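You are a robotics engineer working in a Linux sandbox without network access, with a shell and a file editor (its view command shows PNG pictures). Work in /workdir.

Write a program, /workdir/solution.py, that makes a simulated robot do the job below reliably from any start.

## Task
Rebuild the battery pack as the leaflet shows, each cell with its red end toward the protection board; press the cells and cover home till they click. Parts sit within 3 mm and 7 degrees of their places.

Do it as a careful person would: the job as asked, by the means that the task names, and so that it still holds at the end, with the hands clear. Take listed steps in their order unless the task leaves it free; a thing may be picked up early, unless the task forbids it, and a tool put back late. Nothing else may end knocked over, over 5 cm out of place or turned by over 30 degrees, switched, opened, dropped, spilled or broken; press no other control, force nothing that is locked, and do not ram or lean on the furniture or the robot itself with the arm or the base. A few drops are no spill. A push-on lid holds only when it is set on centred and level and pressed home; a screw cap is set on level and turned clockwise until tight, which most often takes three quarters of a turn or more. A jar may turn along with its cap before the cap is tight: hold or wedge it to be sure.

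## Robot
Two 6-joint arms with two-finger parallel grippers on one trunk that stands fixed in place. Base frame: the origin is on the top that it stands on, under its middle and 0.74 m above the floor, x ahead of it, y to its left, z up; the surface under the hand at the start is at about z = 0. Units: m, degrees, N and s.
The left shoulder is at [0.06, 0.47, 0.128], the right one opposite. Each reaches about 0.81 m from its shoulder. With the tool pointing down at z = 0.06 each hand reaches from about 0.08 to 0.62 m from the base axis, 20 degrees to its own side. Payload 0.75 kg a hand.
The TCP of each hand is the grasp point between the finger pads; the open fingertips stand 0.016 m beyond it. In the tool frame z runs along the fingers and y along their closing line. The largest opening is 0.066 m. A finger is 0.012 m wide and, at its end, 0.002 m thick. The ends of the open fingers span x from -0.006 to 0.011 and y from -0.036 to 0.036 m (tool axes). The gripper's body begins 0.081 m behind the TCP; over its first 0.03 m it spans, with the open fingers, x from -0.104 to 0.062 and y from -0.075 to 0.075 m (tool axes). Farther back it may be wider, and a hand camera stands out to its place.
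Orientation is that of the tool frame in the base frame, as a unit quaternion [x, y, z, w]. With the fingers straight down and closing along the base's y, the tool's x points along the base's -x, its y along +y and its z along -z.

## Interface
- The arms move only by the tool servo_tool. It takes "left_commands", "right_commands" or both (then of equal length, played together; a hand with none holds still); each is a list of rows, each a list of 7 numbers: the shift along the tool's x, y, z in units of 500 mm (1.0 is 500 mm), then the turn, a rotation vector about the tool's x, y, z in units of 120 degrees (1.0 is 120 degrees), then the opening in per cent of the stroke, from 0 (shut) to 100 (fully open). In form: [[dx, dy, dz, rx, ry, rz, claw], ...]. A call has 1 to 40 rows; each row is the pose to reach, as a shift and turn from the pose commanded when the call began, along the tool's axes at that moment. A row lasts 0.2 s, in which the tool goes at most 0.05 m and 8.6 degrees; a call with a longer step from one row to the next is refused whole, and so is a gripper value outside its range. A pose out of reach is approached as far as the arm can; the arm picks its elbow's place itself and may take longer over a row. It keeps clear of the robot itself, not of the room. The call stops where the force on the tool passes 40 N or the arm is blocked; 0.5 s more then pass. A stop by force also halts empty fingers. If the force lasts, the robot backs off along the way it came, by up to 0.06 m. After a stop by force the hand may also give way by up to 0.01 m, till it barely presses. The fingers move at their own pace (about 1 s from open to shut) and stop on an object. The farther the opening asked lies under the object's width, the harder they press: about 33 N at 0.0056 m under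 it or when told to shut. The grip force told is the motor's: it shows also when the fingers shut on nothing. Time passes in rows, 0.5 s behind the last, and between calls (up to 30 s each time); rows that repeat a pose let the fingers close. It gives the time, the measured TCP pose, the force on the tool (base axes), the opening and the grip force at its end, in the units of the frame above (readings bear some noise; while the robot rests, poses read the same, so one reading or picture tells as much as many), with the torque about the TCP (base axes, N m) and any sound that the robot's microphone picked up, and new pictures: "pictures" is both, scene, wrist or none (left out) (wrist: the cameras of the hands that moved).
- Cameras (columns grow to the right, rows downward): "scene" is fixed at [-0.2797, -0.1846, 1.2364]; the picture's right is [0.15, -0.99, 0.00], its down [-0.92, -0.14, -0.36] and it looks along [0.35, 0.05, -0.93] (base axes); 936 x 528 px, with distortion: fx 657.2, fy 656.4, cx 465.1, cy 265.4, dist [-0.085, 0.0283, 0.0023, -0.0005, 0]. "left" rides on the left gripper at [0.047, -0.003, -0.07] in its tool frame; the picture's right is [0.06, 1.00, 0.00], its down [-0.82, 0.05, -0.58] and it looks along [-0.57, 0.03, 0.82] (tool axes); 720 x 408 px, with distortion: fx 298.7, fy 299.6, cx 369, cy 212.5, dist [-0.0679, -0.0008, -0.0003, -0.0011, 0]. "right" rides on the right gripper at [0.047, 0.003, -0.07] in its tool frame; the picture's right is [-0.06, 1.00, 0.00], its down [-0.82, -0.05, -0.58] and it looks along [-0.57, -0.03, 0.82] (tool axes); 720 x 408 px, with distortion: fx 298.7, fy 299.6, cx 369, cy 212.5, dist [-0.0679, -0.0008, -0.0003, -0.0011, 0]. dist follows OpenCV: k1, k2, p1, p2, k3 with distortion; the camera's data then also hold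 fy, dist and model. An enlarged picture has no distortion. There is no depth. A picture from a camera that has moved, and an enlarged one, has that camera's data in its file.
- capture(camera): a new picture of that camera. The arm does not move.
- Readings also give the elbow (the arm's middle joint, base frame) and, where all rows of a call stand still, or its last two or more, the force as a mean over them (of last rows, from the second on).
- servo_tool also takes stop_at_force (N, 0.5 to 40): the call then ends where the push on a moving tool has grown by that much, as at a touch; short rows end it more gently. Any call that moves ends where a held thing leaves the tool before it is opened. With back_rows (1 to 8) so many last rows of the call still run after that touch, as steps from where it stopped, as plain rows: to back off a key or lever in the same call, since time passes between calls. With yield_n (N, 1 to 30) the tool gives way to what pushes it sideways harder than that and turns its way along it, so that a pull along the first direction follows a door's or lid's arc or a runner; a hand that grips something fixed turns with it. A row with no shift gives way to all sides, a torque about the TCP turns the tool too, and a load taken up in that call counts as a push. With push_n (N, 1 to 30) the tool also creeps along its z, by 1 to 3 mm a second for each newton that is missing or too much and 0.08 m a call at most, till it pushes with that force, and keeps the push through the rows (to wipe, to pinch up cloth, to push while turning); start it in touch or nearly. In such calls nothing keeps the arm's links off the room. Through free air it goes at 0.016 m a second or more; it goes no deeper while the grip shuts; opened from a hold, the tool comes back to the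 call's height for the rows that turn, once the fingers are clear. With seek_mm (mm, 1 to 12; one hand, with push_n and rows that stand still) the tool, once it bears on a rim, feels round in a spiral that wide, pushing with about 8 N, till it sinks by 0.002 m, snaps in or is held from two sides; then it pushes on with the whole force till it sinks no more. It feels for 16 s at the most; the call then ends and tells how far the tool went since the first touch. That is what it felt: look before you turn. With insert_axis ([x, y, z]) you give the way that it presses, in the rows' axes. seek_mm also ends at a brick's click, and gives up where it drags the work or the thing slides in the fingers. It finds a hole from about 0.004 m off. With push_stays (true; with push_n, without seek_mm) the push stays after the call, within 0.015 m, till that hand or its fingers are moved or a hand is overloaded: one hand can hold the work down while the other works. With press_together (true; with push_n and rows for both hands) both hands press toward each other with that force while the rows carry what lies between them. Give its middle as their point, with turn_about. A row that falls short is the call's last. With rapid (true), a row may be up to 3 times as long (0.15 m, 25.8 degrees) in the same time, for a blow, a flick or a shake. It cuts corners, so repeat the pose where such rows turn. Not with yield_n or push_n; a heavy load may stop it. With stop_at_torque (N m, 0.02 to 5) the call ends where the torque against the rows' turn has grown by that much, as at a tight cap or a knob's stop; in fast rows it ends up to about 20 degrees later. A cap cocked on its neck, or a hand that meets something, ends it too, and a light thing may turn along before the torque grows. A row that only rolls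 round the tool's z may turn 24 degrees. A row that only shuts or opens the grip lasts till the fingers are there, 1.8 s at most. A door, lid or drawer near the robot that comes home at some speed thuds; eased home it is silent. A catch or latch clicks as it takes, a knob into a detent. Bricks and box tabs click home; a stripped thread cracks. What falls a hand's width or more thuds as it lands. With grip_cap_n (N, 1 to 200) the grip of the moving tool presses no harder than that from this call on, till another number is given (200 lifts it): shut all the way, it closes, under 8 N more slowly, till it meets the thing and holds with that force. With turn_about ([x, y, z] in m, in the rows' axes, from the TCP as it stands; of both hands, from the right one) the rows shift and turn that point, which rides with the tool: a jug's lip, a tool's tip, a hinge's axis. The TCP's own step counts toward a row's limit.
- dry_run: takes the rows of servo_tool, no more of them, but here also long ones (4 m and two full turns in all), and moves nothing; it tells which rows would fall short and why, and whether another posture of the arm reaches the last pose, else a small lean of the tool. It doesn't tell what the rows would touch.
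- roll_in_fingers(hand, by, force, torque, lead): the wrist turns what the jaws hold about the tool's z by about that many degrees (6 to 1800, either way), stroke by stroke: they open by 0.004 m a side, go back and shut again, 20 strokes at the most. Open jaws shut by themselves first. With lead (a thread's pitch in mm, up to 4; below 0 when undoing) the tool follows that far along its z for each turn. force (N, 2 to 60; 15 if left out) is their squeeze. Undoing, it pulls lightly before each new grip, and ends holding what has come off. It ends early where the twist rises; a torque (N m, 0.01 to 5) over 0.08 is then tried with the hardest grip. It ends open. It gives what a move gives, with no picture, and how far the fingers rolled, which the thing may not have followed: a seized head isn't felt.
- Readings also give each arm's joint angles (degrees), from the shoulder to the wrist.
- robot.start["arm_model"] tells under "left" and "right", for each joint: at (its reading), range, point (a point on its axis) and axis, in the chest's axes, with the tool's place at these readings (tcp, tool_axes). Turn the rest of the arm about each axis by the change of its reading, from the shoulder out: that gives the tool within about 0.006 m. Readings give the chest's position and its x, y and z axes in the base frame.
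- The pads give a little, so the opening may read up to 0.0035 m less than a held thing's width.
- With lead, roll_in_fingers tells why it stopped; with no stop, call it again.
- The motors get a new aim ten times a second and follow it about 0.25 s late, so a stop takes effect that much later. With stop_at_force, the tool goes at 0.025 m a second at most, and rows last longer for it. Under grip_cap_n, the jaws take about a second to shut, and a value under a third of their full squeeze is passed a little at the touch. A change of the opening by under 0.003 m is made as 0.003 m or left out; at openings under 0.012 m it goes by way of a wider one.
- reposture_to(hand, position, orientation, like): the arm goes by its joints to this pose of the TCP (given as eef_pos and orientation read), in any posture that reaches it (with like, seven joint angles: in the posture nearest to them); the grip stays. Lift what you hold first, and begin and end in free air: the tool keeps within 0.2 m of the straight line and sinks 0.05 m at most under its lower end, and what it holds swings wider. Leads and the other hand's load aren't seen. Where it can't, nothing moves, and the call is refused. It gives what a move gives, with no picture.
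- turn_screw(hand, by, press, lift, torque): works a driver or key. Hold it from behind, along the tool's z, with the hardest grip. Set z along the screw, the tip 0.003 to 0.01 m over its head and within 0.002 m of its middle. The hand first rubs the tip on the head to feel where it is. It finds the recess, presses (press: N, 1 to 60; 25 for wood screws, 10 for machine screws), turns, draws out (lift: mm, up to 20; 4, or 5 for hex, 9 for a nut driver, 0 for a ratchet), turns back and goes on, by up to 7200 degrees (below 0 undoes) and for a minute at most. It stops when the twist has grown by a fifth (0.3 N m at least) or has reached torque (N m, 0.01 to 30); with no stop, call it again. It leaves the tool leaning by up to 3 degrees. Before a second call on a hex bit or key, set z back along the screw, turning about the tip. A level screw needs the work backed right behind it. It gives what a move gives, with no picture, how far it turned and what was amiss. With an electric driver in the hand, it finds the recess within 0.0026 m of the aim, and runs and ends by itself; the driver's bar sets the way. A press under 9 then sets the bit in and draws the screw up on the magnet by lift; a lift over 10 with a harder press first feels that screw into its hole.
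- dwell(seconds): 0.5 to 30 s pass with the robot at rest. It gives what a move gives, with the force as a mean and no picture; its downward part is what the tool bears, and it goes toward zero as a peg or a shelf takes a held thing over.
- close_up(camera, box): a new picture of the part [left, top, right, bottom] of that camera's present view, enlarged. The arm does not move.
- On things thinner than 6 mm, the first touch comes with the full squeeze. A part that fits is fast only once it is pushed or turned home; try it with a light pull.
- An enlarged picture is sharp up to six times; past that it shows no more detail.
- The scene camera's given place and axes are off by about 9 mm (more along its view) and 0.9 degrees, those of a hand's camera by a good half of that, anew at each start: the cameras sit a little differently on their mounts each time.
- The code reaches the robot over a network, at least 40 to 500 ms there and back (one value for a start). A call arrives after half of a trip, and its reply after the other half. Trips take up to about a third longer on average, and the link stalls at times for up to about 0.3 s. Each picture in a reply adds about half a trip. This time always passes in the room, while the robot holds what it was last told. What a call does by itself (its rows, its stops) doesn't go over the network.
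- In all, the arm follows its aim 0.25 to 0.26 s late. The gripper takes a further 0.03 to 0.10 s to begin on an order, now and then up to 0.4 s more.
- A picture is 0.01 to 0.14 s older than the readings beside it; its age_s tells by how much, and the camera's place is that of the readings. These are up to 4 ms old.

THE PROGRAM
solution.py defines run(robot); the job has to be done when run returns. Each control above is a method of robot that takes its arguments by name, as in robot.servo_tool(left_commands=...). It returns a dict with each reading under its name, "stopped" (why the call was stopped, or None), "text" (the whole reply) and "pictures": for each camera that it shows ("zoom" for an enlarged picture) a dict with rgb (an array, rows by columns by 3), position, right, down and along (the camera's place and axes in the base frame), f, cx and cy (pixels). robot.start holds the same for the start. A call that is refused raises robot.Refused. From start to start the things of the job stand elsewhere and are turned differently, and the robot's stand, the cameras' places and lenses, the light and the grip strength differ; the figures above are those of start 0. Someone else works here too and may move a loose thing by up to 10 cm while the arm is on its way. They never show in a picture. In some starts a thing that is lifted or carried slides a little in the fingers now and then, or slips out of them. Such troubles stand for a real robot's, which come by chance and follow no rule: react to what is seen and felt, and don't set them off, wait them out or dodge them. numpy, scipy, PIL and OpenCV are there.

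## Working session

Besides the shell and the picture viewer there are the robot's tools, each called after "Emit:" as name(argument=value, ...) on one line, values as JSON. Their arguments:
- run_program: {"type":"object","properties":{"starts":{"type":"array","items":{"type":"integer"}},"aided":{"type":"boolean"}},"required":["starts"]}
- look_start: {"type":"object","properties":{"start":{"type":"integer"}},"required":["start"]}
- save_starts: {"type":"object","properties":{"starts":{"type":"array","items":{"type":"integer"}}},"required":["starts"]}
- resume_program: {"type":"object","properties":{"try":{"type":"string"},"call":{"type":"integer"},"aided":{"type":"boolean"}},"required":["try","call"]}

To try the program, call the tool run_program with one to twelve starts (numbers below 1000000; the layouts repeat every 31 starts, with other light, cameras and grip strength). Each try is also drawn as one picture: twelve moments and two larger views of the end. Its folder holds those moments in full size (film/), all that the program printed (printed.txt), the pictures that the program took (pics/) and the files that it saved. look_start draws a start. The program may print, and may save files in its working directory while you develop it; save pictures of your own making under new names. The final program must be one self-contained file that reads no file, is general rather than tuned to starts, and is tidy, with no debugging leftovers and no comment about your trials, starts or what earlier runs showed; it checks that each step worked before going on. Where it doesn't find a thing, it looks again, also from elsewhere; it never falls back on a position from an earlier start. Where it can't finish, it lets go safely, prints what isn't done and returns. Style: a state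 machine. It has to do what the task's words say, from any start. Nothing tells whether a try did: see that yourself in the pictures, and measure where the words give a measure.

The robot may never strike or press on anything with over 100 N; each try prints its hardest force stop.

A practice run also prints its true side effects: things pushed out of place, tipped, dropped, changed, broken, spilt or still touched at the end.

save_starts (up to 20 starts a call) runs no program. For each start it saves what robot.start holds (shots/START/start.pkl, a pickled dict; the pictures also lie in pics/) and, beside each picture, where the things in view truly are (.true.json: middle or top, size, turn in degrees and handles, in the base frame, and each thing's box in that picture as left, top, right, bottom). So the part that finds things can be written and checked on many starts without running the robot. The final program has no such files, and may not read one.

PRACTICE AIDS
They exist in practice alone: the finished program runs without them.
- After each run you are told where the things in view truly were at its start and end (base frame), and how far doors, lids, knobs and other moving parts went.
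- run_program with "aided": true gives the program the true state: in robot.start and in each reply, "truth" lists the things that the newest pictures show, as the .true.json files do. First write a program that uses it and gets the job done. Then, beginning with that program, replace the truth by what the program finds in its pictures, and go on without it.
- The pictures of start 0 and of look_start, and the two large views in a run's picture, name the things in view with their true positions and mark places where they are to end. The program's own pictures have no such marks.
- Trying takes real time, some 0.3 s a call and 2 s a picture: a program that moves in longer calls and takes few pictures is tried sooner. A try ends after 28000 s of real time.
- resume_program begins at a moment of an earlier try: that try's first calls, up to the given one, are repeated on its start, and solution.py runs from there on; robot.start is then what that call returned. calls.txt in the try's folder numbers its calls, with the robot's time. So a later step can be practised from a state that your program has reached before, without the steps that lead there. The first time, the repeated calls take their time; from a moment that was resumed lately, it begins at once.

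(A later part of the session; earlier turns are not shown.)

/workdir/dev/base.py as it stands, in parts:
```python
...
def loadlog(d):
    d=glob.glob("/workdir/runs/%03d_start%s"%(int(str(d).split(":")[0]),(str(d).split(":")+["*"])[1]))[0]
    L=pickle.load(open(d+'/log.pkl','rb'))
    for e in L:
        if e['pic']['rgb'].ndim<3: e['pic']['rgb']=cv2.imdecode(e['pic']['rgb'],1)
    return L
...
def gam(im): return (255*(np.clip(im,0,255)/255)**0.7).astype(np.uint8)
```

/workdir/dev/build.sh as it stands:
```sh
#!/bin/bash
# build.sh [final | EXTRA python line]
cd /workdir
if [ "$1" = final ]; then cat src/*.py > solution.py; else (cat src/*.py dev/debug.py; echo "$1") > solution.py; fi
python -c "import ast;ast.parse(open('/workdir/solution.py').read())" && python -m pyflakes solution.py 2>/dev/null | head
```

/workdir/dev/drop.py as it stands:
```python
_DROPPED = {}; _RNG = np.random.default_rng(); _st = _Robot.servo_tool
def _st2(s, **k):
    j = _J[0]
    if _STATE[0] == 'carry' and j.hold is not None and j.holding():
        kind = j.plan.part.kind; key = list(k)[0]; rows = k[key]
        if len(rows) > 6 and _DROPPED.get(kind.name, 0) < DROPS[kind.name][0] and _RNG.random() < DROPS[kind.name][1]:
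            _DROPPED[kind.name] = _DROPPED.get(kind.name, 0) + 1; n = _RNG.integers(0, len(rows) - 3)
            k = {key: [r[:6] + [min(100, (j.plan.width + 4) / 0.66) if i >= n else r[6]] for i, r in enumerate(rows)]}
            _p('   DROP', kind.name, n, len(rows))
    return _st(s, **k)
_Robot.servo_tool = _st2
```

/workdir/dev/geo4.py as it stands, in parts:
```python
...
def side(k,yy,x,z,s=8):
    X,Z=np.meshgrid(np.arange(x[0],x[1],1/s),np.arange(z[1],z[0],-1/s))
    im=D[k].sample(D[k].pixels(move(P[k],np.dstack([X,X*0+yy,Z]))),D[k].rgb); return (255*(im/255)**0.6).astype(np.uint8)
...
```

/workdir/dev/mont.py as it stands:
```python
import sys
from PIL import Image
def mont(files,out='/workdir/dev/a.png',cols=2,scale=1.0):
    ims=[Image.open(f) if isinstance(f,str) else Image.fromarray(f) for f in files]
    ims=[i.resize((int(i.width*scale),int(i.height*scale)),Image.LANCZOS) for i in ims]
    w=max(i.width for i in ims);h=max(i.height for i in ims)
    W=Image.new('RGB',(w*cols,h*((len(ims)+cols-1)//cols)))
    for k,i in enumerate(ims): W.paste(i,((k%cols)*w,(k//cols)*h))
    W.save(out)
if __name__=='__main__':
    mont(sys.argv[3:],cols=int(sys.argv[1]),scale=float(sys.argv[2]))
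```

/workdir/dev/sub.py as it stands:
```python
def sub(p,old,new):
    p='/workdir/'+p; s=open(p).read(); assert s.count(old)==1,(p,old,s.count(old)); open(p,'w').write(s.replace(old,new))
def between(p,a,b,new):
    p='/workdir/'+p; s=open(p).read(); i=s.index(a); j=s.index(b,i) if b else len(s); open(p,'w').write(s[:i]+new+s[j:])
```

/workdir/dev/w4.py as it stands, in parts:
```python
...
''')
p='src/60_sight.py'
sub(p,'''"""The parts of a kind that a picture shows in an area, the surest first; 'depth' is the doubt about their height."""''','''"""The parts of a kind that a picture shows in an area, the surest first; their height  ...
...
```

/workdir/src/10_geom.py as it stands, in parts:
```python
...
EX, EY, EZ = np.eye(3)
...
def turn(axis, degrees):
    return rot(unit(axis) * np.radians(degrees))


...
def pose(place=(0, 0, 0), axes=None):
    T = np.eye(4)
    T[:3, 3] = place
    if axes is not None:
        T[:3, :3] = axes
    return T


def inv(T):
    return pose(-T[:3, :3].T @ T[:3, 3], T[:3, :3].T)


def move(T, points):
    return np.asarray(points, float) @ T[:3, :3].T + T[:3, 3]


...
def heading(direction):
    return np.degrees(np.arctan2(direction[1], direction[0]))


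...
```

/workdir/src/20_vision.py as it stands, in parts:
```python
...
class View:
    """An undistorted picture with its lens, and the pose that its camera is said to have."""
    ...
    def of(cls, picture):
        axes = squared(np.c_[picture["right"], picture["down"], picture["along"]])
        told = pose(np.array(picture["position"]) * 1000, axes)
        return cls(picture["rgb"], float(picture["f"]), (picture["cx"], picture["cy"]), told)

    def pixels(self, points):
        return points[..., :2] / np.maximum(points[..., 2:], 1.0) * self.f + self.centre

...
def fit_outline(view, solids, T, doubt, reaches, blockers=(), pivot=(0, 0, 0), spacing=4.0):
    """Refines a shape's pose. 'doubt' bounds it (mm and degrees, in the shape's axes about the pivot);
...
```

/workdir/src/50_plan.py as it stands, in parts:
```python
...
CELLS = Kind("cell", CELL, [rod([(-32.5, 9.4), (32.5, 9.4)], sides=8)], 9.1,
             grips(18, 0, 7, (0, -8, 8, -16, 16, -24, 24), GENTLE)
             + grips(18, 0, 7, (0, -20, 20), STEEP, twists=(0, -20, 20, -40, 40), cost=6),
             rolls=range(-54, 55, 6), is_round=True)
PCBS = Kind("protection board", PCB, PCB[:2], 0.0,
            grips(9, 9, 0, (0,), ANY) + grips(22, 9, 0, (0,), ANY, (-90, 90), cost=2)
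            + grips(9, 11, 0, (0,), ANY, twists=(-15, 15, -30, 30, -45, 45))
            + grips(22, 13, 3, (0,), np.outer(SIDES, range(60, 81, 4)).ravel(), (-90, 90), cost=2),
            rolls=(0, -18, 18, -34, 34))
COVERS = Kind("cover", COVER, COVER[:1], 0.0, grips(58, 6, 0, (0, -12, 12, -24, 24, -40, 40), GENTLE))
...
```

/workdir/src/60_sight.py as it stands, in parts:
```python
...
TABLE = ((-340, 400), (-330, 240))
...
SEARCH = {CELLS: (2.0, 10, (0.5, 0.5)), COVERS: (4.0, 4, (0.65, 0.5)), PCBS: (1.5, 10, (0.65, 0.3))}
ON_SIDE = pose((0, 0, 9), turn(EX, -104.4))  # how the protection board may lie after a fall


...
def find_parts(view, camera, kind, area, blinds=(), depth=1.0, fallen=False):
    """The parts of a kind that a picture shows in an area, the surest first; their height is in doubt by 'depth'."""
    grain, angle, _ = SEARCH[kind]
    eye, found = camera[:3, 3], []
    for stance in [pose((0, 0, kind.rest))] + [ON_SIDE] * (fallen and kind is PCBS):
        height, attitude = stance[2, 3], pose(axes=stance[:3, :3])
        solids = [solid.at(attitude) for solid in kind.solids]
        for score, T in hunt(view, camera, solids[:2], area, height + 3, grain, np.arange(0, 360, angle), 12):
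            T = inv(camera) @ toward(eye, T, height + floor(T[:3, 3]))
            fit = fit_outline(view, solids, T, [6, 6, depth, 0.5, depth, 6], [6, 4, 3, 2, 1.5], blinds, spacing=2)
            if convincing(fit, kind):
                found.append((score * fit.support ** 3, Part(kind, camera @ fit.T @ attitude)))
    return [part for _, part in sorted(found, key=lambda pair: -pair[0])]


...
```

View /workdir/dev/a.png

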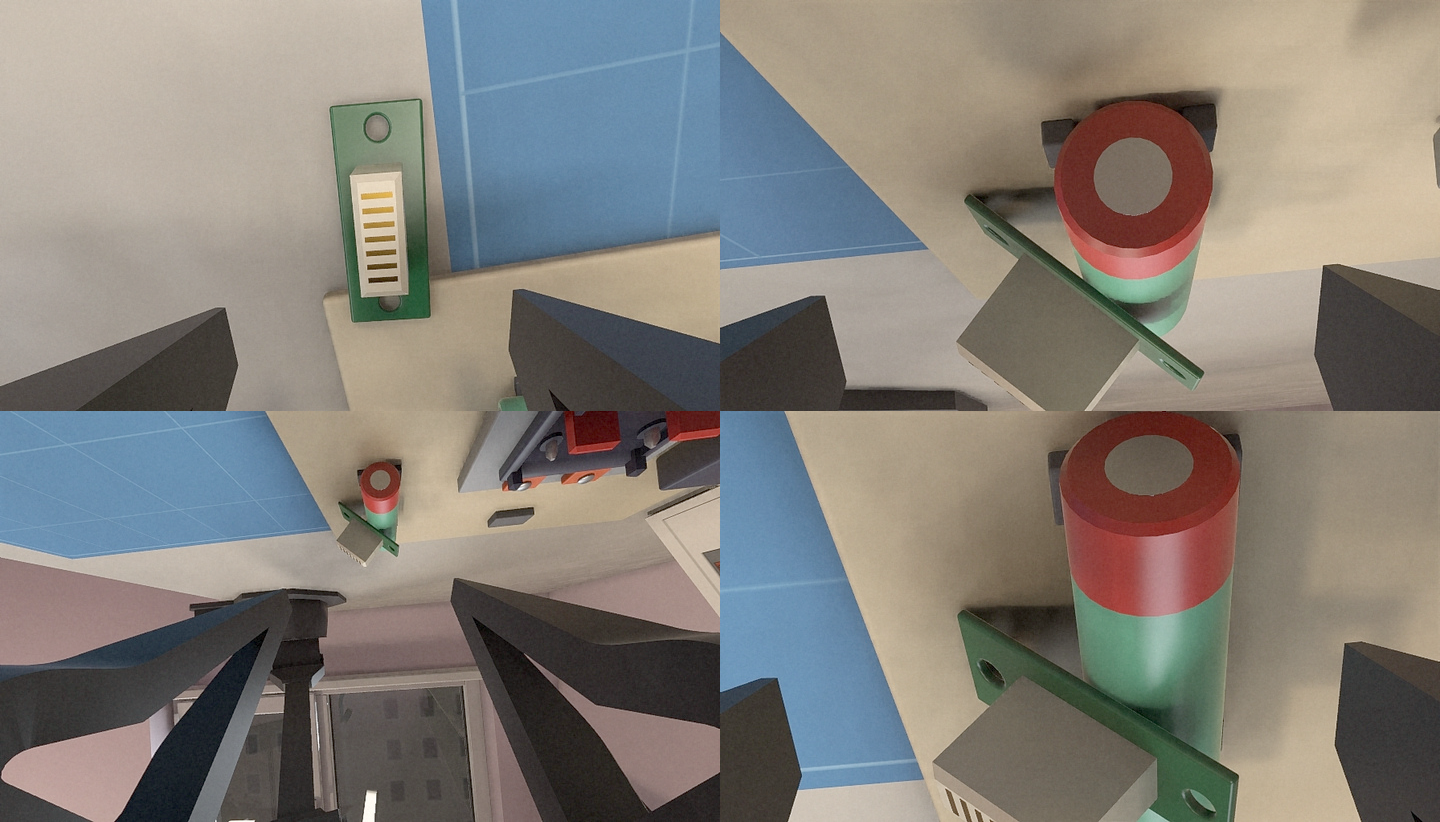

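```bash
cd /workdir/dev && cp -r ../src ../src_bak49 && cat > w6.py <<'EOF'
from sub import *
sub('src/60_sight.py', '''ON_SIDE = pose((0, 0, 9), turn(EX, -104.4))  # how the protection board may lie after a fall
''', '''# How else a part may lie after a fall: leaning on something or, the protection board, on its side.
FALLEN = {CELLS: [],
          COVERS: [pose((0, 0, abs(roll) / 2), turn(EX, roll)) for roll in (-36, -24, -12, 12, 24, 36)],
          PCBS: [pose((0, 0, 14), turn(EY, 40)), pose((0, 0, 9), turn(EX, -104.4))]}
''')
sub('src/60_sight.py', '''    for stance in [pose((0, 0, kind.rest))] + [ON_SIDE] * (fallen and kind is PCBS):
        height, attitude = stance[2, 3], pose(axes=stance[:3, :3])
''', '''    for stance in [pose((0, 0, kind.rest))] + FALLEN[kind] * fallen:
        height, attitude = stance[2, 3], pose(axes=stance[:3, :3])
        doubt = [6, 6, depth, 0.5, depth, 6] if stance[2, 2] == 1 else [6, 6, depth + 1, 4, depth, 6]
''')
sub('src/60_sight.py', '''fit_outline(view, solids, T, [6, 6, depth, 0.5, depth, 6], [6, 4, 3, 2, 1.5]''', '''fit_outline(view, solids, T, doubt, [6, 4, 3, 2, 1.5]''')
EOF
python w6.py; cat > x3.py <<'EOF'
from base import *
import base
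def f(T): return '(%.1f %.1f %.1f|y%.1f p%.1f r%.1f)' % (*T[:3, 3], heading(T[:3, 0]), np.degrees(np.arcsin(T[2, 0])), np.degrees(np.arcsin(T[2, 1])))
G=find_parts.__globals__
cv=G['convincing']
def cv2_(fit,kind):
    r=cv(fit,kind); FITS.append((fit.support,r,[round(fit.found[fit.owner==k].mean(),2) if (fit.owner==k).any() else None for k in range(2)],round(fit.found[fit.ends].mean(),2) if fit.ends.any() else None)); return r
G['convincing']=cv2_
for s,i,k in ((640089,53,COVERS),(640091,80,COVERS),(640095,52,COVERS),(640103,48,COVERS),(640092,20,PCBS)):
    L=loadlog('49:%d'%s); e=L[i]; v=View.of(e['pic']); FITS=[]
    t0=time.time(); ps=find_parts(v,e['scene'],k,TABLE,fallen=True)
    t=[t for t in e['truth'] if k.name in t['name']][0]
    print(s,'true',move(e['base'],np.array(t['centre'])*1000),t['tilt'],'%.1fs'%(time.time()-t0))
    for p in ps[:4]: print('   ',f(p.T),move(p.T,(0,0,9)))
    print('   ',sorted(FITS,key=lambda x:-x[0])[:5])
EOF
python x3.py
```

```text
640089 true [13.69 58.72 20.37] 12 1.9s
    (14.2 60.4 10.6|y-0.1 p0.1 r-13.0) [14.17 62.37 19.4 ]
    (13.5 57.7 16.6|y0.0 p-0.2 r-17.3) [13.55 60.34 25.15]
    (-15.8 60.5 10.4|y180.0 p0.1 r12.8) [-15.83  62.47  19.19]
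    (-16.4 57.5 16.9|y180.0 p0.1 r17.4) [-16.35  60.22  25.5 ]
    [(1.0, True, [np.float64(1.0), np.float64(1.0)], np.float64(1.0)), (0.8755020080321285, True, [np.float64(1.0), np.float64(0.62)], np.float64(1.0)), (0.8007968127490039, True, [np.float64(0.71), np.float64(1.0)], np.float64(0.37)), (0.7470817120622568, False, [np.float64(0.64), np.float64(0.97)], np.float64(0.86)), (0.6942148760330579, False, [np.float64(0.58), np.float64(0.94)], np.float64(0.8))]
640091 true [ 8.49 36.02 29.  ] 35 1.9s
    (7.1 34.8 22.6|y-1.1 p0.2 r-36.1) [ 7.14 40.12 29.85]
    (5.1 37.0 16.3|y-1.0 p0.0 r-34.8) [ 5.19 42.13 23.73]
    (2.4 -30.4 39.2|y-179.9 p0.0 r37.4) [  2.42 -24.89  46.34]
    (4.6 45.1 10.9|y-1.0 p0.1 r-18.9) [ 4.68 48.01 19.44]
    [(0.9776785714285714, True, [np.float64(0.97), np.float64(1.0)], np.float64(0.98)), (0.96, True, [np.float64(0.94), np.float64(1.0)], np.float64(0.88)), (0.8071748878923767, np.False_, [np.float64(0.72), np.float64(1.0)], np.float64(0.3)), (0.8071748878923767, np.False_, [np.float64(0.72), np.float64(1.0)], np.float64(0.33)), (0.6681034482758621, True, [np.float64(0.74), np.float64(0.51)], np.float64(0.41))]
640095 true [-4.19 66.01 19.28] 10 2.2s
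    (-4.0 64.7 10.3|y-1.2 p0.0 r-11.4) [-3.93 66.47 19.09]
    (-3.4 61.9 15.5|y-1.4 p0.5 r-13.0) [-3.46 63.9  24.31]
    (-34.1 65.4 10.2|y178.8 p-0.1 r11.3) [-34.11  67.14  18.98]
    (-33.1 61.9 16.6|y178.8 p-0.0 r13.2) [-33.06  63.99  25.33]
    [(1.0, True, [np.float64(1.0), np.float64(1.0)], np.float64(1.0)), (1.0, True, [np.float64(1.0), np.float64(1.0)], np.float64(1.0)), (0.8338278931750742, True, [np.float64(0.75), np.float64(1.0)], np.float64(0.44)), (0.8200589970501475, True, [np.float64(0.73), np.float64(1.0)], np.float64(0.39)), (0.6628571428571428, False, [np.float64(0.54), np.float64(0.91)], np.float64(0.68))]
640103 true [12.42 58.47 25.11] 23 2.2s
    (12.7 51.6 16.8|y0.5 p-0.4 r-22.8) [12.77 55.07 25.13]
    (15.8 56.2 11.2|y0.1 p0.1 r-22.3) [15.78 59.6  19.5 ]
    (9.9 50.6 17.9|y179.7 p-0.7 r22.9) [ 9.84 54.12 26.23]
    (11.0 53.6 11.0|y179.8 p-0.4 r13.5) [10.99 55.7  19.74]
    [(0.9276729559748428, True, [np.float64(0.89), np.float64(1.0)], np.float64(0.76)), (0.9274447949526814, True, [np.float64(0.89), np.float64(1.0)], np.float64(0.74)), (0.8495297805642633, True, [np.float64(0.93), np.float64(0.68)], np.float64(0.63)), (0.8105590062111802, np.False_, [np.float64(0.72), np.float64(1.0)], np.float64(0.32)), (0.8055555555555556, np.False_, [np.float64(0.72), np.float64(1.0)], np.float64(0.31))]
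640092 true [150.87 -97.13  27.22] 42 1.1s
    (154.6 -90.0 19.0|y-90.6 p-40.0 r0.1) [154.51 -95.76  25.88]
    (18.2 -136.3 14.0|y-114.6 p-40.0 r0.2) [  15.78 -141.59   20.92]
    (-0.2 -85.5 19.1|y12.4 p-40.0 r0.7) [  5.44 -84.36  25.97]
    (149.3 -91.2 13.9|y87.6 p0.0 r-74.7) [140.62 -90.89  11.54]
    [(0.7971014492753623, True, [np.float64(0.69), np.float64(1.0)], np.float64(0.76)), (0.7368421052631579, True, [np.float64(0.89), np.float64(0.6)], np.float64(0.4)), (0.6964285714285714, np.False_, [np.float64(0.81), np.float64(0.6)], np.float64(0.33)), (0.6923076923076923, True, [np.float64(0.79), np.float64(0.53)], np.float64(0.47)), (0.6486486486486487, np.False_, [np.float64(0.83), np.float64(0.39)], np.float64(0.28))]
```

```bash
cd /workdir/dev && cat > w7.py <<'EOF'
from sub import *
sub('src/60_sight.py', '''# How else a part may lie after a fall: leaning on something or, the protection board, on its side.
FALLEN = {CELLS: [],
          COVERS: [pose((0, 0, abs(roll) / 2), turn(EX, roll)) for roll in (-36, -24, -12, 12, 24, 36)],
          PCBS: [pose((0, 0, 14), turn(EY, 40)), pose((0, 0, 9), turn(EX, -104.4))]}
''', '''# How else a part may lie after a fall: the protection board on its side, the cover leaning on something.
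FALLEN = {CELLS: [], PCBS: [pose((0, 0, 9), turn(EX, -104.4))],
          COVERS: [pose((0, 0, abs(roll) / 2), turn(EX, roll)) for roll in (-36, -24, -12, 12, 24, 36)]}
''')
EOF
python w7.py; cat > x4.py <<'EOF'
# does the leaning stance spoil the finding of a level cover?  all scene surveys of some runs
from base import *
def f(T): return '(%.1f %.1f %.1f|y%.1f p%.1f r%.1f)' % (*T[:3, 3], heading(T[:3, 0]), np.degrees(np.arcsin(T[2, 0])), np.degrees(np.arcsin(T[2, 1])))
n=0
for d in sorted(glob.glob('/workdir/runs/04[56]_start*')):
    L=loadlog('%s:%s'%(d.split('/')[-1][:3],d.split('start')[1]))
    es=[e for e in L if e['name']=='survey'][1:2]
    for e in es:
        v=View.of(e['pic'])
        a=find_parts(v,e['scene'],COVERS,TABLE)[:1]; b=find_parts(v,e['scene'],COVERS,TABLE,fallen=True)[:1]
        print(d[-10:],[f(p.T) for p in a],[f(p.T) for p in b] if not(a and b and np.allclose(a[0].T,b[0].T)) else 'same')
EOF
python x4.py
```

```text
tart530034 ['(22.2 88.4 4.3|y1.2 p-0.6 r-0.2)'] same
tart530035 ['(19.9 89.0 4.8|y0.1 p-0.0 r-0.0)'] same
tart530036 ['(19.8 88.9 4.8|y0.1 p-0.0 r-0.0)'] same
tart530037 ['(20.3 88.5 4.6|y0.4 p-0.5 r-0.2)'] same
tart530038 ['(19.9 88.9 4.8|y0.0 p-0.0 r-0.1)'] ['(19.8 87.2 8.7|y0.1 p-0.2 r0.5)']
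tart530039 ['(20.0 88.6 4.8|y0.1 p0.0 r0.0)'] same
tart530040 ['(81.5 100.6 4.8|y-2.3 p0.1 r-0.0)'] same
tart530041 ['(19.6 88.8 4.7|y-0.1 p-0.0 r0.0)'] same
tart530043 ['(20.0 89.0 4.7|y-0.0 p0.1 r-0.1)'] ['(19.6 87.4 8.1|y0.2 p-0.4 r0.1)']
tart530044 ['(20.1 88.7 4.6|y0.1 p-0.2 r-0.1)'] same
tart530045 ['(-1.5 100.6 4.8|y-2.7 p-0.1 r0.0)'] same
tart530046 ['(20.0 88.8 4.7|y0.0 p-0.0 r-0.1)'] same
tart640026 ['(20.2 89.2 4.8|y0.1 p-0.0 r-0.0)'] same
tart640030 ['(21.9 89.2 4.5|y-0.8 p-0.1 r-0.3)'] same
tart640032 ['(20.1 88.7 4.6|y-0.0 p0.3 r-0.1)'] same
tart640037 ['(19.7 88.6 4.6|y0.5 p-0.3 r-0.3)'] same
tart640038 ['(20.0 89.1 4.6|y0.0 p0.0 r-0.1)'] same
tart640041 ['(20.1 88.6 4.8|y-0.0 p0.0 r-0.0)'] same
tart640049 ['(19.0 88.1 4.4|y-0.9 p0.6 r-0.3)'] same
tart640051 ['(19.9 88.9 4.6|y-0.0 p-0.1 r-0.0)'] same
tart640053 ['(19.0 89.1 4.2|y-0.5 p0.5 r-0.4)'] same
tart640054 ['(20.6 89.1 4.5|y0.4 p-0.4 r-0.3)'] same
tart640055 ['(19.9 88.4 4.7|y-0.2 p0.4 r-0.0)'] same
tart640056 ['(19.3 89.1 4.7|y-0.1 p0.4 r-0.0)'] same
```

```bash
cd /workdir/dev && cat > w8.py <<'EOF'
from sub import *
sub('src/60_sight.py', '''    for stance in [pose((0, 0, kind.rest))] + FALLEN[kind] * fallen:
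        height, attitude = stance[2, 3], pose(axes=stance[:3, :3])
        doubt = [6, 6, depth, 0.5, depth, 6] if stance[2, 2] == 1 else [6, 6, depth + 1, 4, depth, 6]
''', '''    for odd, stance in enumerate([pose((0, 0, kind.rest))] + FALLEN[kind] * fallen):
        height, attitude = stance[2, 3], pose(axes=stance[:3, :3])
        doubt, trust = [6, 6, depth, 4 if odd else 0.5, depth, 6], 0.8 if odd else 1
''')
sub('src/60_sight.py', "found.append((score * fit.support ** 3, ", "found.append((trust * score * fit.support ** 3, ")
EOF
python w8.py; python x4.py | grep -v same; python x3.py | grep -v "np\."; sed -n 1,60p ../src/60_sight.py | sed -n '48,64p'; ./build.sh "$(cat drop.py)
DROPS={'cell':(0,0.35),'protection board':(0,0.5),'cover':(1,1)}"
```

```text
640089 true [13.69 58.72 20.37] 12 1.7s
    (14.2 60.2 10.9|y-0.1 p0.0 r-13.0) [14.15 62.26 19.67]
    (13.5 57.5 16.9|y0.0 p-0.2 r-17.4) [13.52 60.21 25.47]
    (-15.9 60.3 10.8|y180.0 p0.1 r12.9) [-15.87  62.3   19.62]
    (-16.4 57.5 17.0|y180.0 p0.1 r17.5) [-16.35  60.19  25.56]
640091 true [ 8.49 36.02 29.  ] 35 1.6s
    (7.1 34.7 22.9|y-1.1 p0.2 r-36.1) [ 7.22 40.02 30.16]
    (5.2 36.8 16.8|y-1.0 p0.0 r-34.8) [ 5.32 41.97 24.21]
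    (4.6 45.1 11.0|y-1.0 p0.1 r-18.9) [ 4.68 47.99 19.49]
640095 true [-4.19 66.01 19.28] 10 1.8s
    (-3.9 64.4 10.8|y-1.2 p0.1 r-11.5) [-3.88 66.22 19.59]
    (-3.4 61.3 16.6|y-1.3 p0.3 r-13.3) [-3.41 63.39 25.38]
    (-34.1 65.1 10.8|y178.7 p-0.1 r11.4) [-34.06  66.83  19.6 ]
    (-33.0 61.8 16.9|y178.8 p-0.0 r13.3) [-32.95  63.84  25.67]
640103 true [12.42 58.47 25.11] 23 1.8s
    (12.7 51.5 17.0|y0.5 p-0.5 r-22.8) [12.71 54.98 25.25]
    (15.9 56.3 11.1|y0.1 p0.1 r-22.3) [15.84 59.69 19.38]
    (10.3 51.2 17.3|y179.6 p-0.8 r22.9) [10.17 54.65 25.57]
    (11.0 53.6 11.0|y179.9 p-0.4 r13.5) [10.97 55.7  19.74]
640092 true [150.87 -97.13  27.22] 42 0.6s
    (149.3 -91.3 14.0|y87.6 p0.0 r-74.7) [140.61 -90.91  11.61]

def find_parts(view, camera, kind, area, blinds=(), depth=1.0, fallen=False):
    """The parts of a kind that a picture shows in an area, the surest first; their height is in doubt by 'depth'."""
    grain, angle, _ = SEARCH[kind]
    eye, found = camera[:3, 3], []
    for odd, stance in enumerate([pose((0, 0, kind.rest))] + FALLEN[kind] * fallen):
        height, attitude = stance[2, 3], pose(axes=stance[:3, :3])
        doubt, trust = [6, 6, depth, 4 if odd else 0.5, depth, 6], 0.8 if odd else 1
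        solids = [solid.at(attitude) for solid in kind.solids]
        for score, T in hunt(view, camera, solids[:2], area, height + 3, grain, np.arange(0, 360, angle), 12):
            T = inv(camera) @ toward(eye, T, height + floor(T[:3, 3]))
            fit = fit_outline(view, solids, T, doubt, [6, 4, 3, 2, 1.5], blinds, spacing=2)
            if convincing(fit, kind):
```

Emit:
run_program(starts=[640089,640091,640095,640103,640096,640097,640098,640100], aided=true)

```text
start 640089: the program ran to its end; ended at 664 s after 381 calls; force stops 0; side effects: none; picture: runs/050_start640089/film.png
truly, at the start (base frame, m): green protection board middle [0.249, -0.189, 0.013], turned 32.0 degrees; green cell middle [0.251, 0.165, 0.014], turned 93.0 degrees; green cell middle [0.204, 0.133, 0.009], turned -90.0 degrees; green cell middle [0.237, -0.007, 0.014], turned 56.0 degrees; green cell middle [0.251, -0.1, 0.015], turned 90.0 degrees; green cell middle [0.333, 0.23, 0.015], turned 90.0 degrees; green cell middle [0.425, 0.165, 0.014], turned 170.0 degrees; battery cover middle [0.421, 0.03, 0.014], turned -90.0 degrees; battery shell middle [0.333, 0.05, 0.019], turned -90.0 degrees; beige kit board middle [0.333, 0.05, 0.006], turned -90.0 degrees; battery leaflet middle [0.578, 0.05, 0.133], turned -90.0 degrees; grey tray middle [0.438, 0.425, 0.02], turned -90.0 degrees; yellow cloth middle [0.446, 0.447, 0.023], its own corners [[0.467, 0.335, 0.005], [0.477, 0.449, 0.005], [0.367, 0.522, 0.005], [0.501, 0.414, 0.005]], 21% lying open
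truly, at the end (base frame, m): green protection board middle [0.334, -0.054, 0.028], turned 90.0 degrees; green cell middle [0.348, 0.063, 0.026], turned -90.0 degrees; green cell middle [0.318, 0.063, 0.026], turned -91.0 degrees; green cell middle [0.318, -0.006, 0.026], turned -90.0 degrees; green cell middle [0.348, -0.006, 0.026], turned -90.0 degrees; green cell middle [0.348, 0.132, 0.026], turned -90.0 degrees; green cell middle [0.318, 0.132, 0.026], turned -90.0 degrees; battery cover middle [0.333, 0.05, 0.029], turned -90.0 degrees; yellow cloth middle [0.446, 0.447, 0.023], its own corners [[0.467, 0.335, 0.005], [0.477, 0.449, 0.005], [0.367, 0.522, 0.005], [0.501, 0.414, 0.005]], 21% lying open; grey tray middle [0.438, 0.425, 0.02], turned -90.0 degrees
The pack is assembled.
be su ca ca se ch ch ch pr ch pr ch pr ch pr ch pr ch pr ch in ch ta re su se ch ch su se ch ta ba pr ch fi  40 pics 381 calls

start 640091: the program ran to its end; ended at 572 s after 356 calls; force stops 0; side effects: none; picture: runs/050_start640091/film.png
truly, at the start (base frame, m): green protection board middle [0.199, -0.337, 0.01], turned 104.0 degrees; green cell middle [0.241, 0.038, 0.014], turned 25.0 degrees; green cell middle [0.225, -0.036, 0.014], turned -54.0 degrees; green cell middle [0.129, -0.151, 0.009], turned -121.0 degrees; green cell middle [0.261, -0.274, 0.017], turned -148.0 degrees; green cell middle [0.311, 0.129, 0.009], turned 180.0 degrees; green cell middle [0.437, 0.069, 0.014], turned -64.0 degrees; battery cover middle [0.421, -0.12, 0.014], turned -90.0 degrees; battery shell middle [0.333, -0.1, 0.019], turned -90.0 degrees; beige kit board middle [0.333, -0.1, 0.006], turned -90.0 degrees; battery leaflet middle [0.578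, -0.1, 0.133], turned -90.0 degrees; grey tray middle [0.438, 0.275, 0.02], turned -90.0 degrees; yellow cloth middle [0.446, 0.297, 0.023], its own corners [[0.467, 0.185, 0.005], [0.477, 0.299, 0.005], [0.367, 0.372, 0.005], [0.501, 0.264, 0.005]], 21% lying open
truly, at the end (base frame, m): green protection board middle [0.333, -0.203, 0.028], turned 90.0 degrees; green cell middle [0.318, -0.087, 0.026], turned -90.0 degrees; green cell middle [0.348, -0.156, 0.026], turned -90.0 degrees; green cell middle [0.348, -0.087, 0.026], turned -89.0 degrees; green cell middle [0.348, -0.018, 0.026], turned -90.0 degrees; green cell middle [0.318, -0.018, 0.026], turned -90.0 degrees; battery cover middle [0.333, -0.1, 0.029], turned -90.0 degrees; yellow cloth middle [0.446, 0.297, 0.023], its own corners [[0.467, 0.185, 0.005], [0.477, 0.299, 0.005], [0.367, 0.372, 0.005], [0.501, 0.264, 0.005]], 21% lying open; grey tray middle [0.438, 0.275, 0.02], turned -90.0 degrees
The pack is assembled.
be su ca ca se ch ch ch pr ch pr ch pr ch pr ch pr ch pr ch in ch ta re su se ch ch su se ch ta pr ch fi  39 pics 356 calls

start 640095: the program ran to its end; ended at 641 s after 390 calls; force stops 0; side effects: none; picture: runs/050_start640095/film.png
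truly, at the start (base frame, m): green protection board middle [0.285, -0.326, 0.01], turned 91.0 degrees; green cell middle [0.201, 0.1, 0.015], turned -90.0 degrees; green cell middle [0.153, 0.017, 0.009], turned -89.0 degrees; green cell middle [0.18, -0.109, 0.014], turned 85.0 degrees; green cell middle [0.226, -0.202, 0.014], turned 156.0 degrees; green cell middle [0.265, 0.144, 0.014], turned 113.0 degrees; green cell middle [0.415, 0.155, 0.009], turned 103.0 degrees; battery cover middle [0.383, -0.049, 0.014], turned -93.0 degrees; battery shell middle [0.283, -0.05, 0.019], turned -90.0 degrees; battery leaflet middle [0.528, -0.05, 0.133], turned -90.0 degrees; beige kit board middle [0.283, -0.05, 0.006], turned -90.0 degrees; grey tray middle [0.388, 0.325, 0.02], turned -90.0 degrees; yellow cloth middle [0.396, 0.347, 0.023], its own corners [[0.417, 0.235, 0.005], [0.427, 0.349, 0.005], [0.317, 0.422, 0.005], [0.451, 0.314, 0.005]], 21% lying open
truly, at the end (base frame, m): green protection board middle [0.284, -0.153, 0.028], turned 90.0 degrees; green cell middle [0.268, -0.037, 0.026], turned -90.0 degrees; green cell middle [0.268, 0.032, 0.026], turned -89.0 degrees; battery cover middle [0.283, -0.05, 0.029], turned -90.0 degrees; yellow cloth middle [0.396, 0.347, 0.023], its own corners [[0.417, 0.236, 0.005], [0.427, 0.35, 0.005], [0.317, 0.423, 0.005], [0.451, 0.314, 0.005]], 21% lying open; grey tray middle [0.388, 0.325, 0.02], turned -90.0 degrees
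The pack is assembled.
be su ca ca se ch lo ch ba ch ch pr ch pr ch pr ch pr ch pr ch pr ch in ch ta re su se ch ch su se ch ta ba pr ch fi  43 pics 390 calls

start 640103: the program ran to its end; ended at 631 s after 397 calls; force stops 0; side effects: none; picture: runs/050_start640103/film.png
truly, at the start (base frame, m): green protection board middle [0.102, -0.186, 0.01], turned -78.0 degrees; green cell middle [0.097, 0.216, 0.016], turned 52.0 degrees; green cell middle [0.049, 0.14, 0.009], turned -94.0 degrees; green cell middle [0.068, 0.068, 0.015], turned 12.0 degrees; green cell middle [0.102, -0.114, 0.015], turned 81.0 degrees; green cell middle [0.216, 0.241, 0.014], turned 86.0 degrees; green cell middle [0.283, 0.264, 0.014], turned 175.0 degrees; battery cover middle [0.271, 0.03, 0.014], turned -90.0 degrees; battery leaflet middle [0.428, 0.05, 0.133], turned -90.0 degrees; battery shell middle [0.183, 0.05, 0.019], turned -90.0 degrees; beige kit board middle [0.183, 0.05, 0.006], turned -90.0 degrees; grey tray middle [0.288, 0.425, 0.02], turned -90.0 degrees; yellow cloth middle [0.296, 0.447, 0.023], its own corners [[0.317, 0.335, 0.005], [0.327, 0.449, 0.005], [0.217, 0.522, 0.005], [0.351, 0.414, 0.005]], 21% lying open
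truly, at the end (base frame, m): green protection board middle [0.183, -0.054, 0.028], turned -90.0 degrees; green cell middle [0.198, -0.006, 0.026], turned -90.0 degrees; green cell middle [0.168, 0.132, 0.026], turned -90.0 degrees; battery cover middle [0.183, 0.05, 0.029], turned -90.0 degrees; yellow cloth middle [0.296, 0.447, 0.023], its own corners [[0.317, 0.335, 0.005], [0.327, 0.449, 0.005], [0.217, 0.522, 0.005], [0.351, 0.414, 0.005]], 21% lying open; grey tray middle [0.288, 0.425, 0.02], turned -90.0 degrees
The pack is assembled.
be su ca ca se ch ch ch pr ch pr ch pr ch pr ch pr ch ch ch pr ch in ch ta re su se ch ch su se ch ta pr ch fi  45 pics 397 calls

start 640096: the program ran to its end; ended at 678 s after 390 calls; force stops 0; side effects: none; picture: runs/050_start640096/film.png
truly, at the start (base frame, m): green protection board middle [0.213, -0.281, 0.013], turned 31.0 degrees; green cell middle [0.151, 0.1, 0.015], turned -90.0 degrees; green cell middle [0.117, 0.021, 0.014], turned -48.0 degrees; green cell middle [0.149, -0.161, 0.014], turned 21.0 degrees; green cell middle [0.115, -0.223, 0.014], turned 136.0 degrees; green cell middle [0.233, 0.13, 0.015], turned 90.0 degrees; green cell middle [0.316, 0.132, 0.014], turned -147.0 degrees; battery cover middle [0.321, -0.07, 0.014], turned -90.0 degrees; battery shell middle [0.233, -0.05, 0.019], turned -90.0 degrees; beige kit board middle [0.233, -0.05, 0.006], turned -90.0 degrees; battery leaflet middle [0.48, -0.063, 0.133], turned -92.0 degrees; grey tray middle [0.338, 0.325, 0.02], turned -90.0 degrees; yellow cloth middle [0.346, 0.347, 0.023], its own corners [[0.367, 0.235, 0.005], [0.377, 0.349, 0.005], [0.267, 0.422, 0.005], [0.401, 0.314, 0.005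]], 21% lying open
truly, at the end (base frame, m): green protection board middle [0.233, -0.153, 0.028], turned 90.0 degrees; green cell middle [0.218, -0.037, 0.026], turned -90.0 degrees; green cell middle [0.218, 0.032, 0.026], turned -90.0 degrees; green cell middle [0.248, -0.106, 0.026], turned -90.0 degrees; green cell middle [0.248, -0.037, 0.026], turned -90.0 degrees; green cell middle [0.248, 0.032, 0.026], turned -90.0 degrees; battery cover middle [0.233, -0.05, 0.029], turned -90.0 degrees; yellow cloth middle [0.346, 0.347, 0.023], its own corners [[0.367, 0.235, 0.005], [0.377, 0.349, 0.005], [0.267, 0.422, 0.005], [0.401, 0.314, 0.005]], 21% lying open; grey tray middle [0.338, 0.325, 0.02], turned -90.0 degrees
The pack is assembled.
be su ca ca se ch ch ch pr ch pr ch pr ch pr ch pr ch pr ch in ch ta re su se ch ch su se ch ta ba pr ch fi  40 pics 390 calls

start 640097: the program ran to its end; ended at 728 s after 397 calls; force stops 0; side effects: none; picture: runs/050_start640097/film.png
truly, at the start (base frame, m): green protection board middle [0.085, -0.247, 0.01], turned -136.0 degrees; green cell middle [0.151, 0.1, 0.015], turned -90.0 degrees; green cell middle [0.111, 0.007, 0.014], turned 18.0 degrees; green cell middle [0.137, -0.06, 0.016], turned -36.0 degrees; green cell middle [0.137, -0.208, 0.014], turned -179.0 degrees; green cell middle [0.233, 0.118, 0.014], turned 9.0 degrees; green cell middle [0.339, 0.124, 0.014], turned 135.0 degrees; battery cover middle [0.321, -0.07, 0.014], turned -90.0 degrees; battery shell middle [0.233, -0.05, 0.019], turned -90.0 degrees; beige kit board middle [0.233, -0.05, 0.006], turned -90.0 degrees; battery leaflet middle [0.478, -0.05, 0.133], turned -90.0 degrees; grey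 tray middle [0.338, 0.325, 0.02], turned -90.0 degrees; yellow cloth middle [0.346, 0.346, 0.023], its own corners [[0.367, 0.235, 0.005], [0.377, 0.349, 0.005], [0.267, 0.422, 0.005], [0.401, 0.314, 0.005]], 21% lying open
truly, at the end (base frame, m): green protection board middle [0.233, -0.153, 0.028], turned -90.0 degrees; green cell middle [0.248, 0.032, 0.026], turned -91.0 degrees; green cell middle [0.248, -0.037, 0.026], turned -90.0 degrees; battery cover middle [0.233, -0.05, 0.029], turned -90.0 degrees; yellow cloth middle [0.346, 0.346, 0.023], its own corners [[0.367, 0.235, 0.005], [0.377, 0.349, 0.005], [0.267, 0.422, 0.005], [0.401, 0.314, 0.005]], 21% lying open; grey tray middle [0.338, 0.325, 0.02], turned -90.0 degrees
The pack is assembled.
be su ca ca se ch ch ch pr ch pr ch pr ch re su se ch ch su se ch pr ch ch pr ch pr ch in ch ta re su se ch ch su se ch ta pr ch fi  43 pics 397 calls

start 640098: the program ran to its end; ended at 721 s after 367 calls; force stops 0; side effects: none; picture: runs/050_start640098/film.png
truly, at the start (base frame, m): green protection board middle [0.188, -0.314, 0.015], turned -108.0 degrees; green cell middle [0.201, 0.05, 0.015], turned -90.0 degrees; green cell middle [0.158, -0.084, 0.013], turned 8.0 degrees; green cell middle [0.174, -0.162, 0.014], turned 35.0 degrees; green cell middle [0.185, -0.255, 0.014], turned -4.0 degrees; green cell middle [0.311, 0.089, 0.014], turned 82.0 degrees; green cell middle [0.416, 0.08, 0.009], turned 87.0 degrees; battery cover middle [0.371, -0.12, 0.014], turned -90.0 degrees; yellow cloth middle [0.396, 0.297, 0.023], its own corners [[0.417, 0.185, 0.005], [0.427, 0.299, 0.005], [0.317, 0.372, 0.005], [0.451, 0.264, 0.005]], 21% lying open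; grey tray middle [0.388, 0.275, 0.02], turned -90.0 degrees; battery shell middle [0.283, -0.1, 0.019], turned -90.0 degrees; beige kit board middle [0.283, -0.1, 0.006], turned -90.0 degrees; battery leaflet middle [0.528, -0.1, 0.133], turned -90.0 degrees
truly, at the end (base frame, m): green protection board middle [0.284, -0.203, 0.028], turned -90.0 degrees; green cell middle [0.298, -0.018, 0.026], turned -90.0 degrees; green cell middle [0.268, -0.018, 0.026], turned -90.0 degrees; battery cover middle [0.283, -0.1, 0.029], turned -90.0 degrees; yellow cloth middle [0.396, 0.297, 0.023], its own corners [[0.417, 0.185, 0.005], [0.427, 0.299, 0.005], [0.317, 0.372, 0.005], [0.451, 0.264, 0.005]], 21% lying open; grey tray middle [0.388, 0.275, 0.02], turned -90.0 degrees
The pack is assembled.
be su ca ca se ch ch ch pr ch pr ch pr ch pr ch re su se ch pr ch pr ch in ch ch ch ta re su se ch ch su se ch ta pr ch fi  42 pics 367 calls

start 640100: the program ran to its end; ended at 1209 s after 619 calls; force stops 0; side effects: none; picture: runs/050_start640100/film.png
truly, at the start (base frame, m): green protection board middle [0.28, -0.251, 0.01], turned 119.0 degrees; green cell middle [0.17, 0.144, 0.014], turned -85.0 degrees; green cell middle [0.201, 0.05, 0.015], turned 90.0 degrees; green cell middle [0.086, -0.006, 0.009], turned -102.0 degrees; green cell middle [0.201, -0.15, 0.015], turned 90.0 degrees; green cell middle [0.283, 0.18, 0.015], turned 90.0 degrees; green cell middle [0.361, 0.171, 0.014], turned 15.0 degrees; battery cover middle [0.371, -0.02, 0.014], turned -90.0 degrees; battery shell middle [0.283, 0.0, 0.019], turned -90.0 degrees; beige kit board middle [0.283, 0.0, 0.006], turned -90.0 degrees; battery leaflet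 middle [0.526, 0.002, 0.133], turned -91.0 degrees; grey tray middle [0.388, 0.375, 0.02], turned -90.0 degrees; yellow cloth middle [0.396, 0.397, 0.023], its own corners [[0.417, 0.285, 0.005], [0.427, 0.399, 0.005], [0.317, 0.472, 0.005], [0.451, 0.364, 0.005]], 21% lying open
truly, at the end (base frame, m): green protection board middle [0.283, -0.103, 0.028], turned 89.0 degrees; green cell middle [0.298, 0.082, 0.026], turned -90.0 degrees; green cell middle [0.268, -0.056, 0.026], turned -89.0 degrees; green cell middle [0.268, 0.013, 0.026], turned -90.0 degrees; green cell middle [0.298, -0.056, 0.026], turned -90.0 degrees; green cell middle [0.298, 0.013, 0.026], turned -90.0 degrees; green cell middle [0.268, 0.082, 0.026], turned -90.0 degrees; battery cover middle [0.354, -0.02, 0.021], turned -97.0 degrees; yellow cloth middle [0.396, 0.397, 0.023], its own corners [[0.417, 0.285, 0.005], [0.427, 0.399, 0.005], [0.317, 0.472, 0.005], [0.451, 0.364, 0.005]], 21% lying open; grey tray middle [0.388, 0.375, 0.02], turned -90.0 degrees
Stopped because a part was not found. Not done: cover.
be su ca ca se ch ch ch pr ch pr ch pr ch pr ch lo ch pr ch pr ch in ch ta re su se ch ch ch ch lo ch lo su se ch su se ch su se ch fi  113 pics 619 calls
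```

```bash
cd /workdir/dev && for s in 640089 640091 640095 640103 640096 640097 640098; do grep "DROP cover" -A12 ../runs/050_start$s/log.txt | grep "DROP\|loose" | head -2 | cut -c1-100 | tr '\n' ' '; echo; done; grep "DROP cover" -A70 ../runs/050_start640100/log.txt | grep -v "glide True" | cut -c1-240
```

```text
   DROP cover 0 8    loose co(14.7 88.1 4.8|y-1.2 p0.0 r-0.0) 
   DROP cover 2 8    loose co(11.2 67.0 5.0|y-0.3 p-0.1 r-0.0) 
   DROP cover 3 8    loose co(-5.1 75.6 10.7|y-5.4 p0.3 r-9.0) 
   DROP cover 1 8    loose co(19.9 81.7 4.5|y-0.4 p-0.4 r-0.3) 
   DROP cover 0 8    loose co(22.5 85.7 4.6|y0.7 p-0.0 r-0.3) 
   DROP cover 2 8    loose co(12.5 63.7 10.7|y-0.1 p0.5 r-12.1) 
   DROP cover 2 8    loose co(19.0 77.4 4.7|y-1.1 p-0.4 r-0.0) 
   DROP cover 4 8
   pic 42 right f246
   refine_held None 0.15/834(e0.11/54) 0.34/687(e0.16/51) 0.29/644(e0.16/57) 0.27/592(e0.30/88) 0.15/492(e0.13/31) 0.17/664(e0.08/90)
> recover call 351
      grip True 66.00 66.00 (-1.5 0.3 64.8|t1)
> survey call 353
   pic 43 scene f1652
   find_shell None 0.33/927(e0.07/370) 0.29/880(e0.08/369) 0.48/919(e0.38/372)
   loose co(2.8 33.7 22.9|y-0.8 p-0.5 r-36.3)
> search call 356
   loose co(2.8 33.7 22.9|y-0.8 p-0.5 r-36.3)
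> choose call 356
   plan cover right 0.38 (19.8 88.0 5.0|y0.0 p0.1 r-0.3) (19.8 88.1 11.0|t0) try 2 twist 0
> check call 356
   pic 44 right f259
   fit_shell [-0.2  0.  -0.2  0.   0.  -0.1] 0.50/214(e0.50/4)
   fit_shell [-3.  -2.2 -8.4  0.   2.3 -0.8] 0.97/141(e0.00/2)
   fit_shell [-3.  -2.2 -8.4  0.   2.3 -0.8] 0.97/141(e0.00/2)
   find_seated False cover (0.1 0.9 18.9|y-0.5 p0.1 r-0.3) 0.03/750(e0.00/78)
   refine_part (-17.7 3.4 19.8|y-0.7 p-2.9 r-0.7) 0.65/507(e0.17/58) 0.38/228(e0.02/57) 0.42/587(e0.14/57) 0.82/214(e0.15/26) 0.55/506(e0.38/50) 0.87/172(e0.29/21)
> choose call 360
   plan cover right 20.89 (2.8 33.7 22.9|y-0.8 p-0.5 r-36.3) (2.9 37.2 27.8|t39) try 3 twist 0
> approach call 360
   pic 45 right f267
   refine_part (4.1 32.9 21.0|y-1.1 p0.4 r-35.9) 0.56/501(e0.81/54) 1.00/191(e1.00/24)
   plan right 20.71 (4.1 36.4 25.8|t39)
> grasp call 363
      settle False [ 0.3 -0.7  1.1] 0.48
      settle False [0.2 1.5 1.3] 0.58
      grip True 0 6.90 (3.3 36.1 24.3|t39)
      grip True 65.00 64.40 (5.6 36.1 27.2|t40)
   width 65.30 held None
> choose call 373
   plan cover right 35.66 (4.1 32.9 21.0|y-1.1 p0.4 r-35.9) (16.1 36.2 25.9|t39) try 4 twist 0
> approach call 373
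   pic 46 right f286
   refine_part None 0.21/529(e0.09/56) 0.51/209(e0.04/28) 0.36/627(e0.04/68) 0.51/210(e0.04/28) 0.27/469(e0.13/46) 0.43/183(e0.06/17)
   plan right 35.66 (16.1 36.2 25.9|t39)
> look_around call 376
   pic 47 right f228
   loose co(-17.7 3.4 19.8|y-0.7 p-2.9 r-0.7)
> choose call 378
   plan cover left 0.51 (-17.7 3.4 19.8|y-0.7 p-2.9 r-0.7) (-17.4 3.5 25.8|t3) try 5 twist 0
> approach call 378
   pic 48 left f308
   refine_part None 0.51/796(e0.21/75) 0.79/253(e0.39/74) 0.32/859(e0.19/108) 0.79/253(e0.39/74) 0.98/248(e0.25/8) 0.38/13(e0.38/13)
   plan left 0.51 (-17.4 3.5 25.8|t3)
> look_around call 384
   pic 49 left f228
   loose
> survey call 386
   pic 50 scene f1652
   find_shell None 0.32/929(e0.07/368) 0.53/919(e0.40/372) 0.24/958(e0.08/377)
   loose
> search call 389
   pic 51 left f228
   pic 52 left f228
   pic 53 left f228
   pic 54 left f228
   pic 55 right f228
   pic 56 right f228
   pic 57 right f228
   pic 58 right f228
   pic 59 right f228
   pic 60 left f228
```

```bash
cd /workdir/dev && cat > x5.py <<'EOF'
from base import *
L=loadlog('50:640100')
for i in (43,44,45,46,47,48,50):
    e=L[i]; t=[t for t in e['truth'] if 'cover' in t['name']]
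    print(i,t and (move(e['base'],np.array(t[0]['centre'])*1000),t[0]['yaw'],t[0].get('tilt'),t[0].get('foot_top_z')))
e=L[50]; v=View.of(e['pic']); c=v.pixels(move(inv(e['scene']),np.array([[0,40,20.]])))[0]; r=v.f*0.15
im=cv2.resize(gam(v.rgb[int(max(c[1]-r*.57,0)):int(c[1]+r*.57),int(max(c[0]-r,0)):int(c[0]+r)]),(720,408))
mont([gam(L[i]['pic']['rgb']) for i in (45,46,47)]+[im])
EOF
python x5.py;  grep "DROP cover" -A50 ../runs/050_start640100/log.txt | grep -A14 "> grasp" | cut -c1-200
```

```text
43 (array([ 6.51, 32.32, 29.28]), -91.0, 36, [0.005, 0.054])
44 (array([ 6.51, 32.32, 29.28]), -91.0, 36, [0.005, 0.054])
45 (array([ 6.51, 32.32, 29.28]), -91.0, 36, [0.005, 0.054])
46 (array([17.43, 51.36, 39.29]), -99.0, 156, [0.005, 0.073])
47 (array([22.37, 63.39, 21.29]), -97.0, 165, [0.005, 0.037])
48 (array([22.37, 63.39, 21.29]), -97.0, 165, [0.005, 0.037])
50 (array([22.37, 63.39, 21.29]), -97.0, 165, [0.005, 0.037])
> grasp call 363
      glide True (8.7 43.0 40.2|t39) [ 1.2 -0.  -3. ] [ 7.7  7.  -2.7]
      settle False [ 0.3 -0.7  1.1] 0.48
      glide True (4.5 38.0 28.3|t39) [0.4 1.6 2.5] [0.5 0.  1.4]
      settle False [0.2 1.5 1.3] 0.58
      grip True 0 6.90 (3.3 36.1 24.3|t39)
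      grip True 65.00 64.40 (5.6 36.1 27.2|t40)
      glide True (3.9 33.9 50.9|t39) [-1.7 -2.2 -6.3] [ 0.7  0.8 -3.2]
   width 65.30 held None
> choose call 373
   plan cover right 35.66 (4.1 32.9 21.0|y-1.1 p0.4 r-35.9) (16.1 36.2 25.9|t39) try 4 twist 0
> approach call 373
   pic 46 right f286
   refine_part None 0.21/529(e0.09/56) 0.51/209(e0.04/28) 0.36/627(e0.04/68) 0.51/210(e0.04/28) 0.27/469(e0.13/46) 0.43/183(e0.06/17)
   plan right 35.66 (16.1 36.2 25.9|t39)
```

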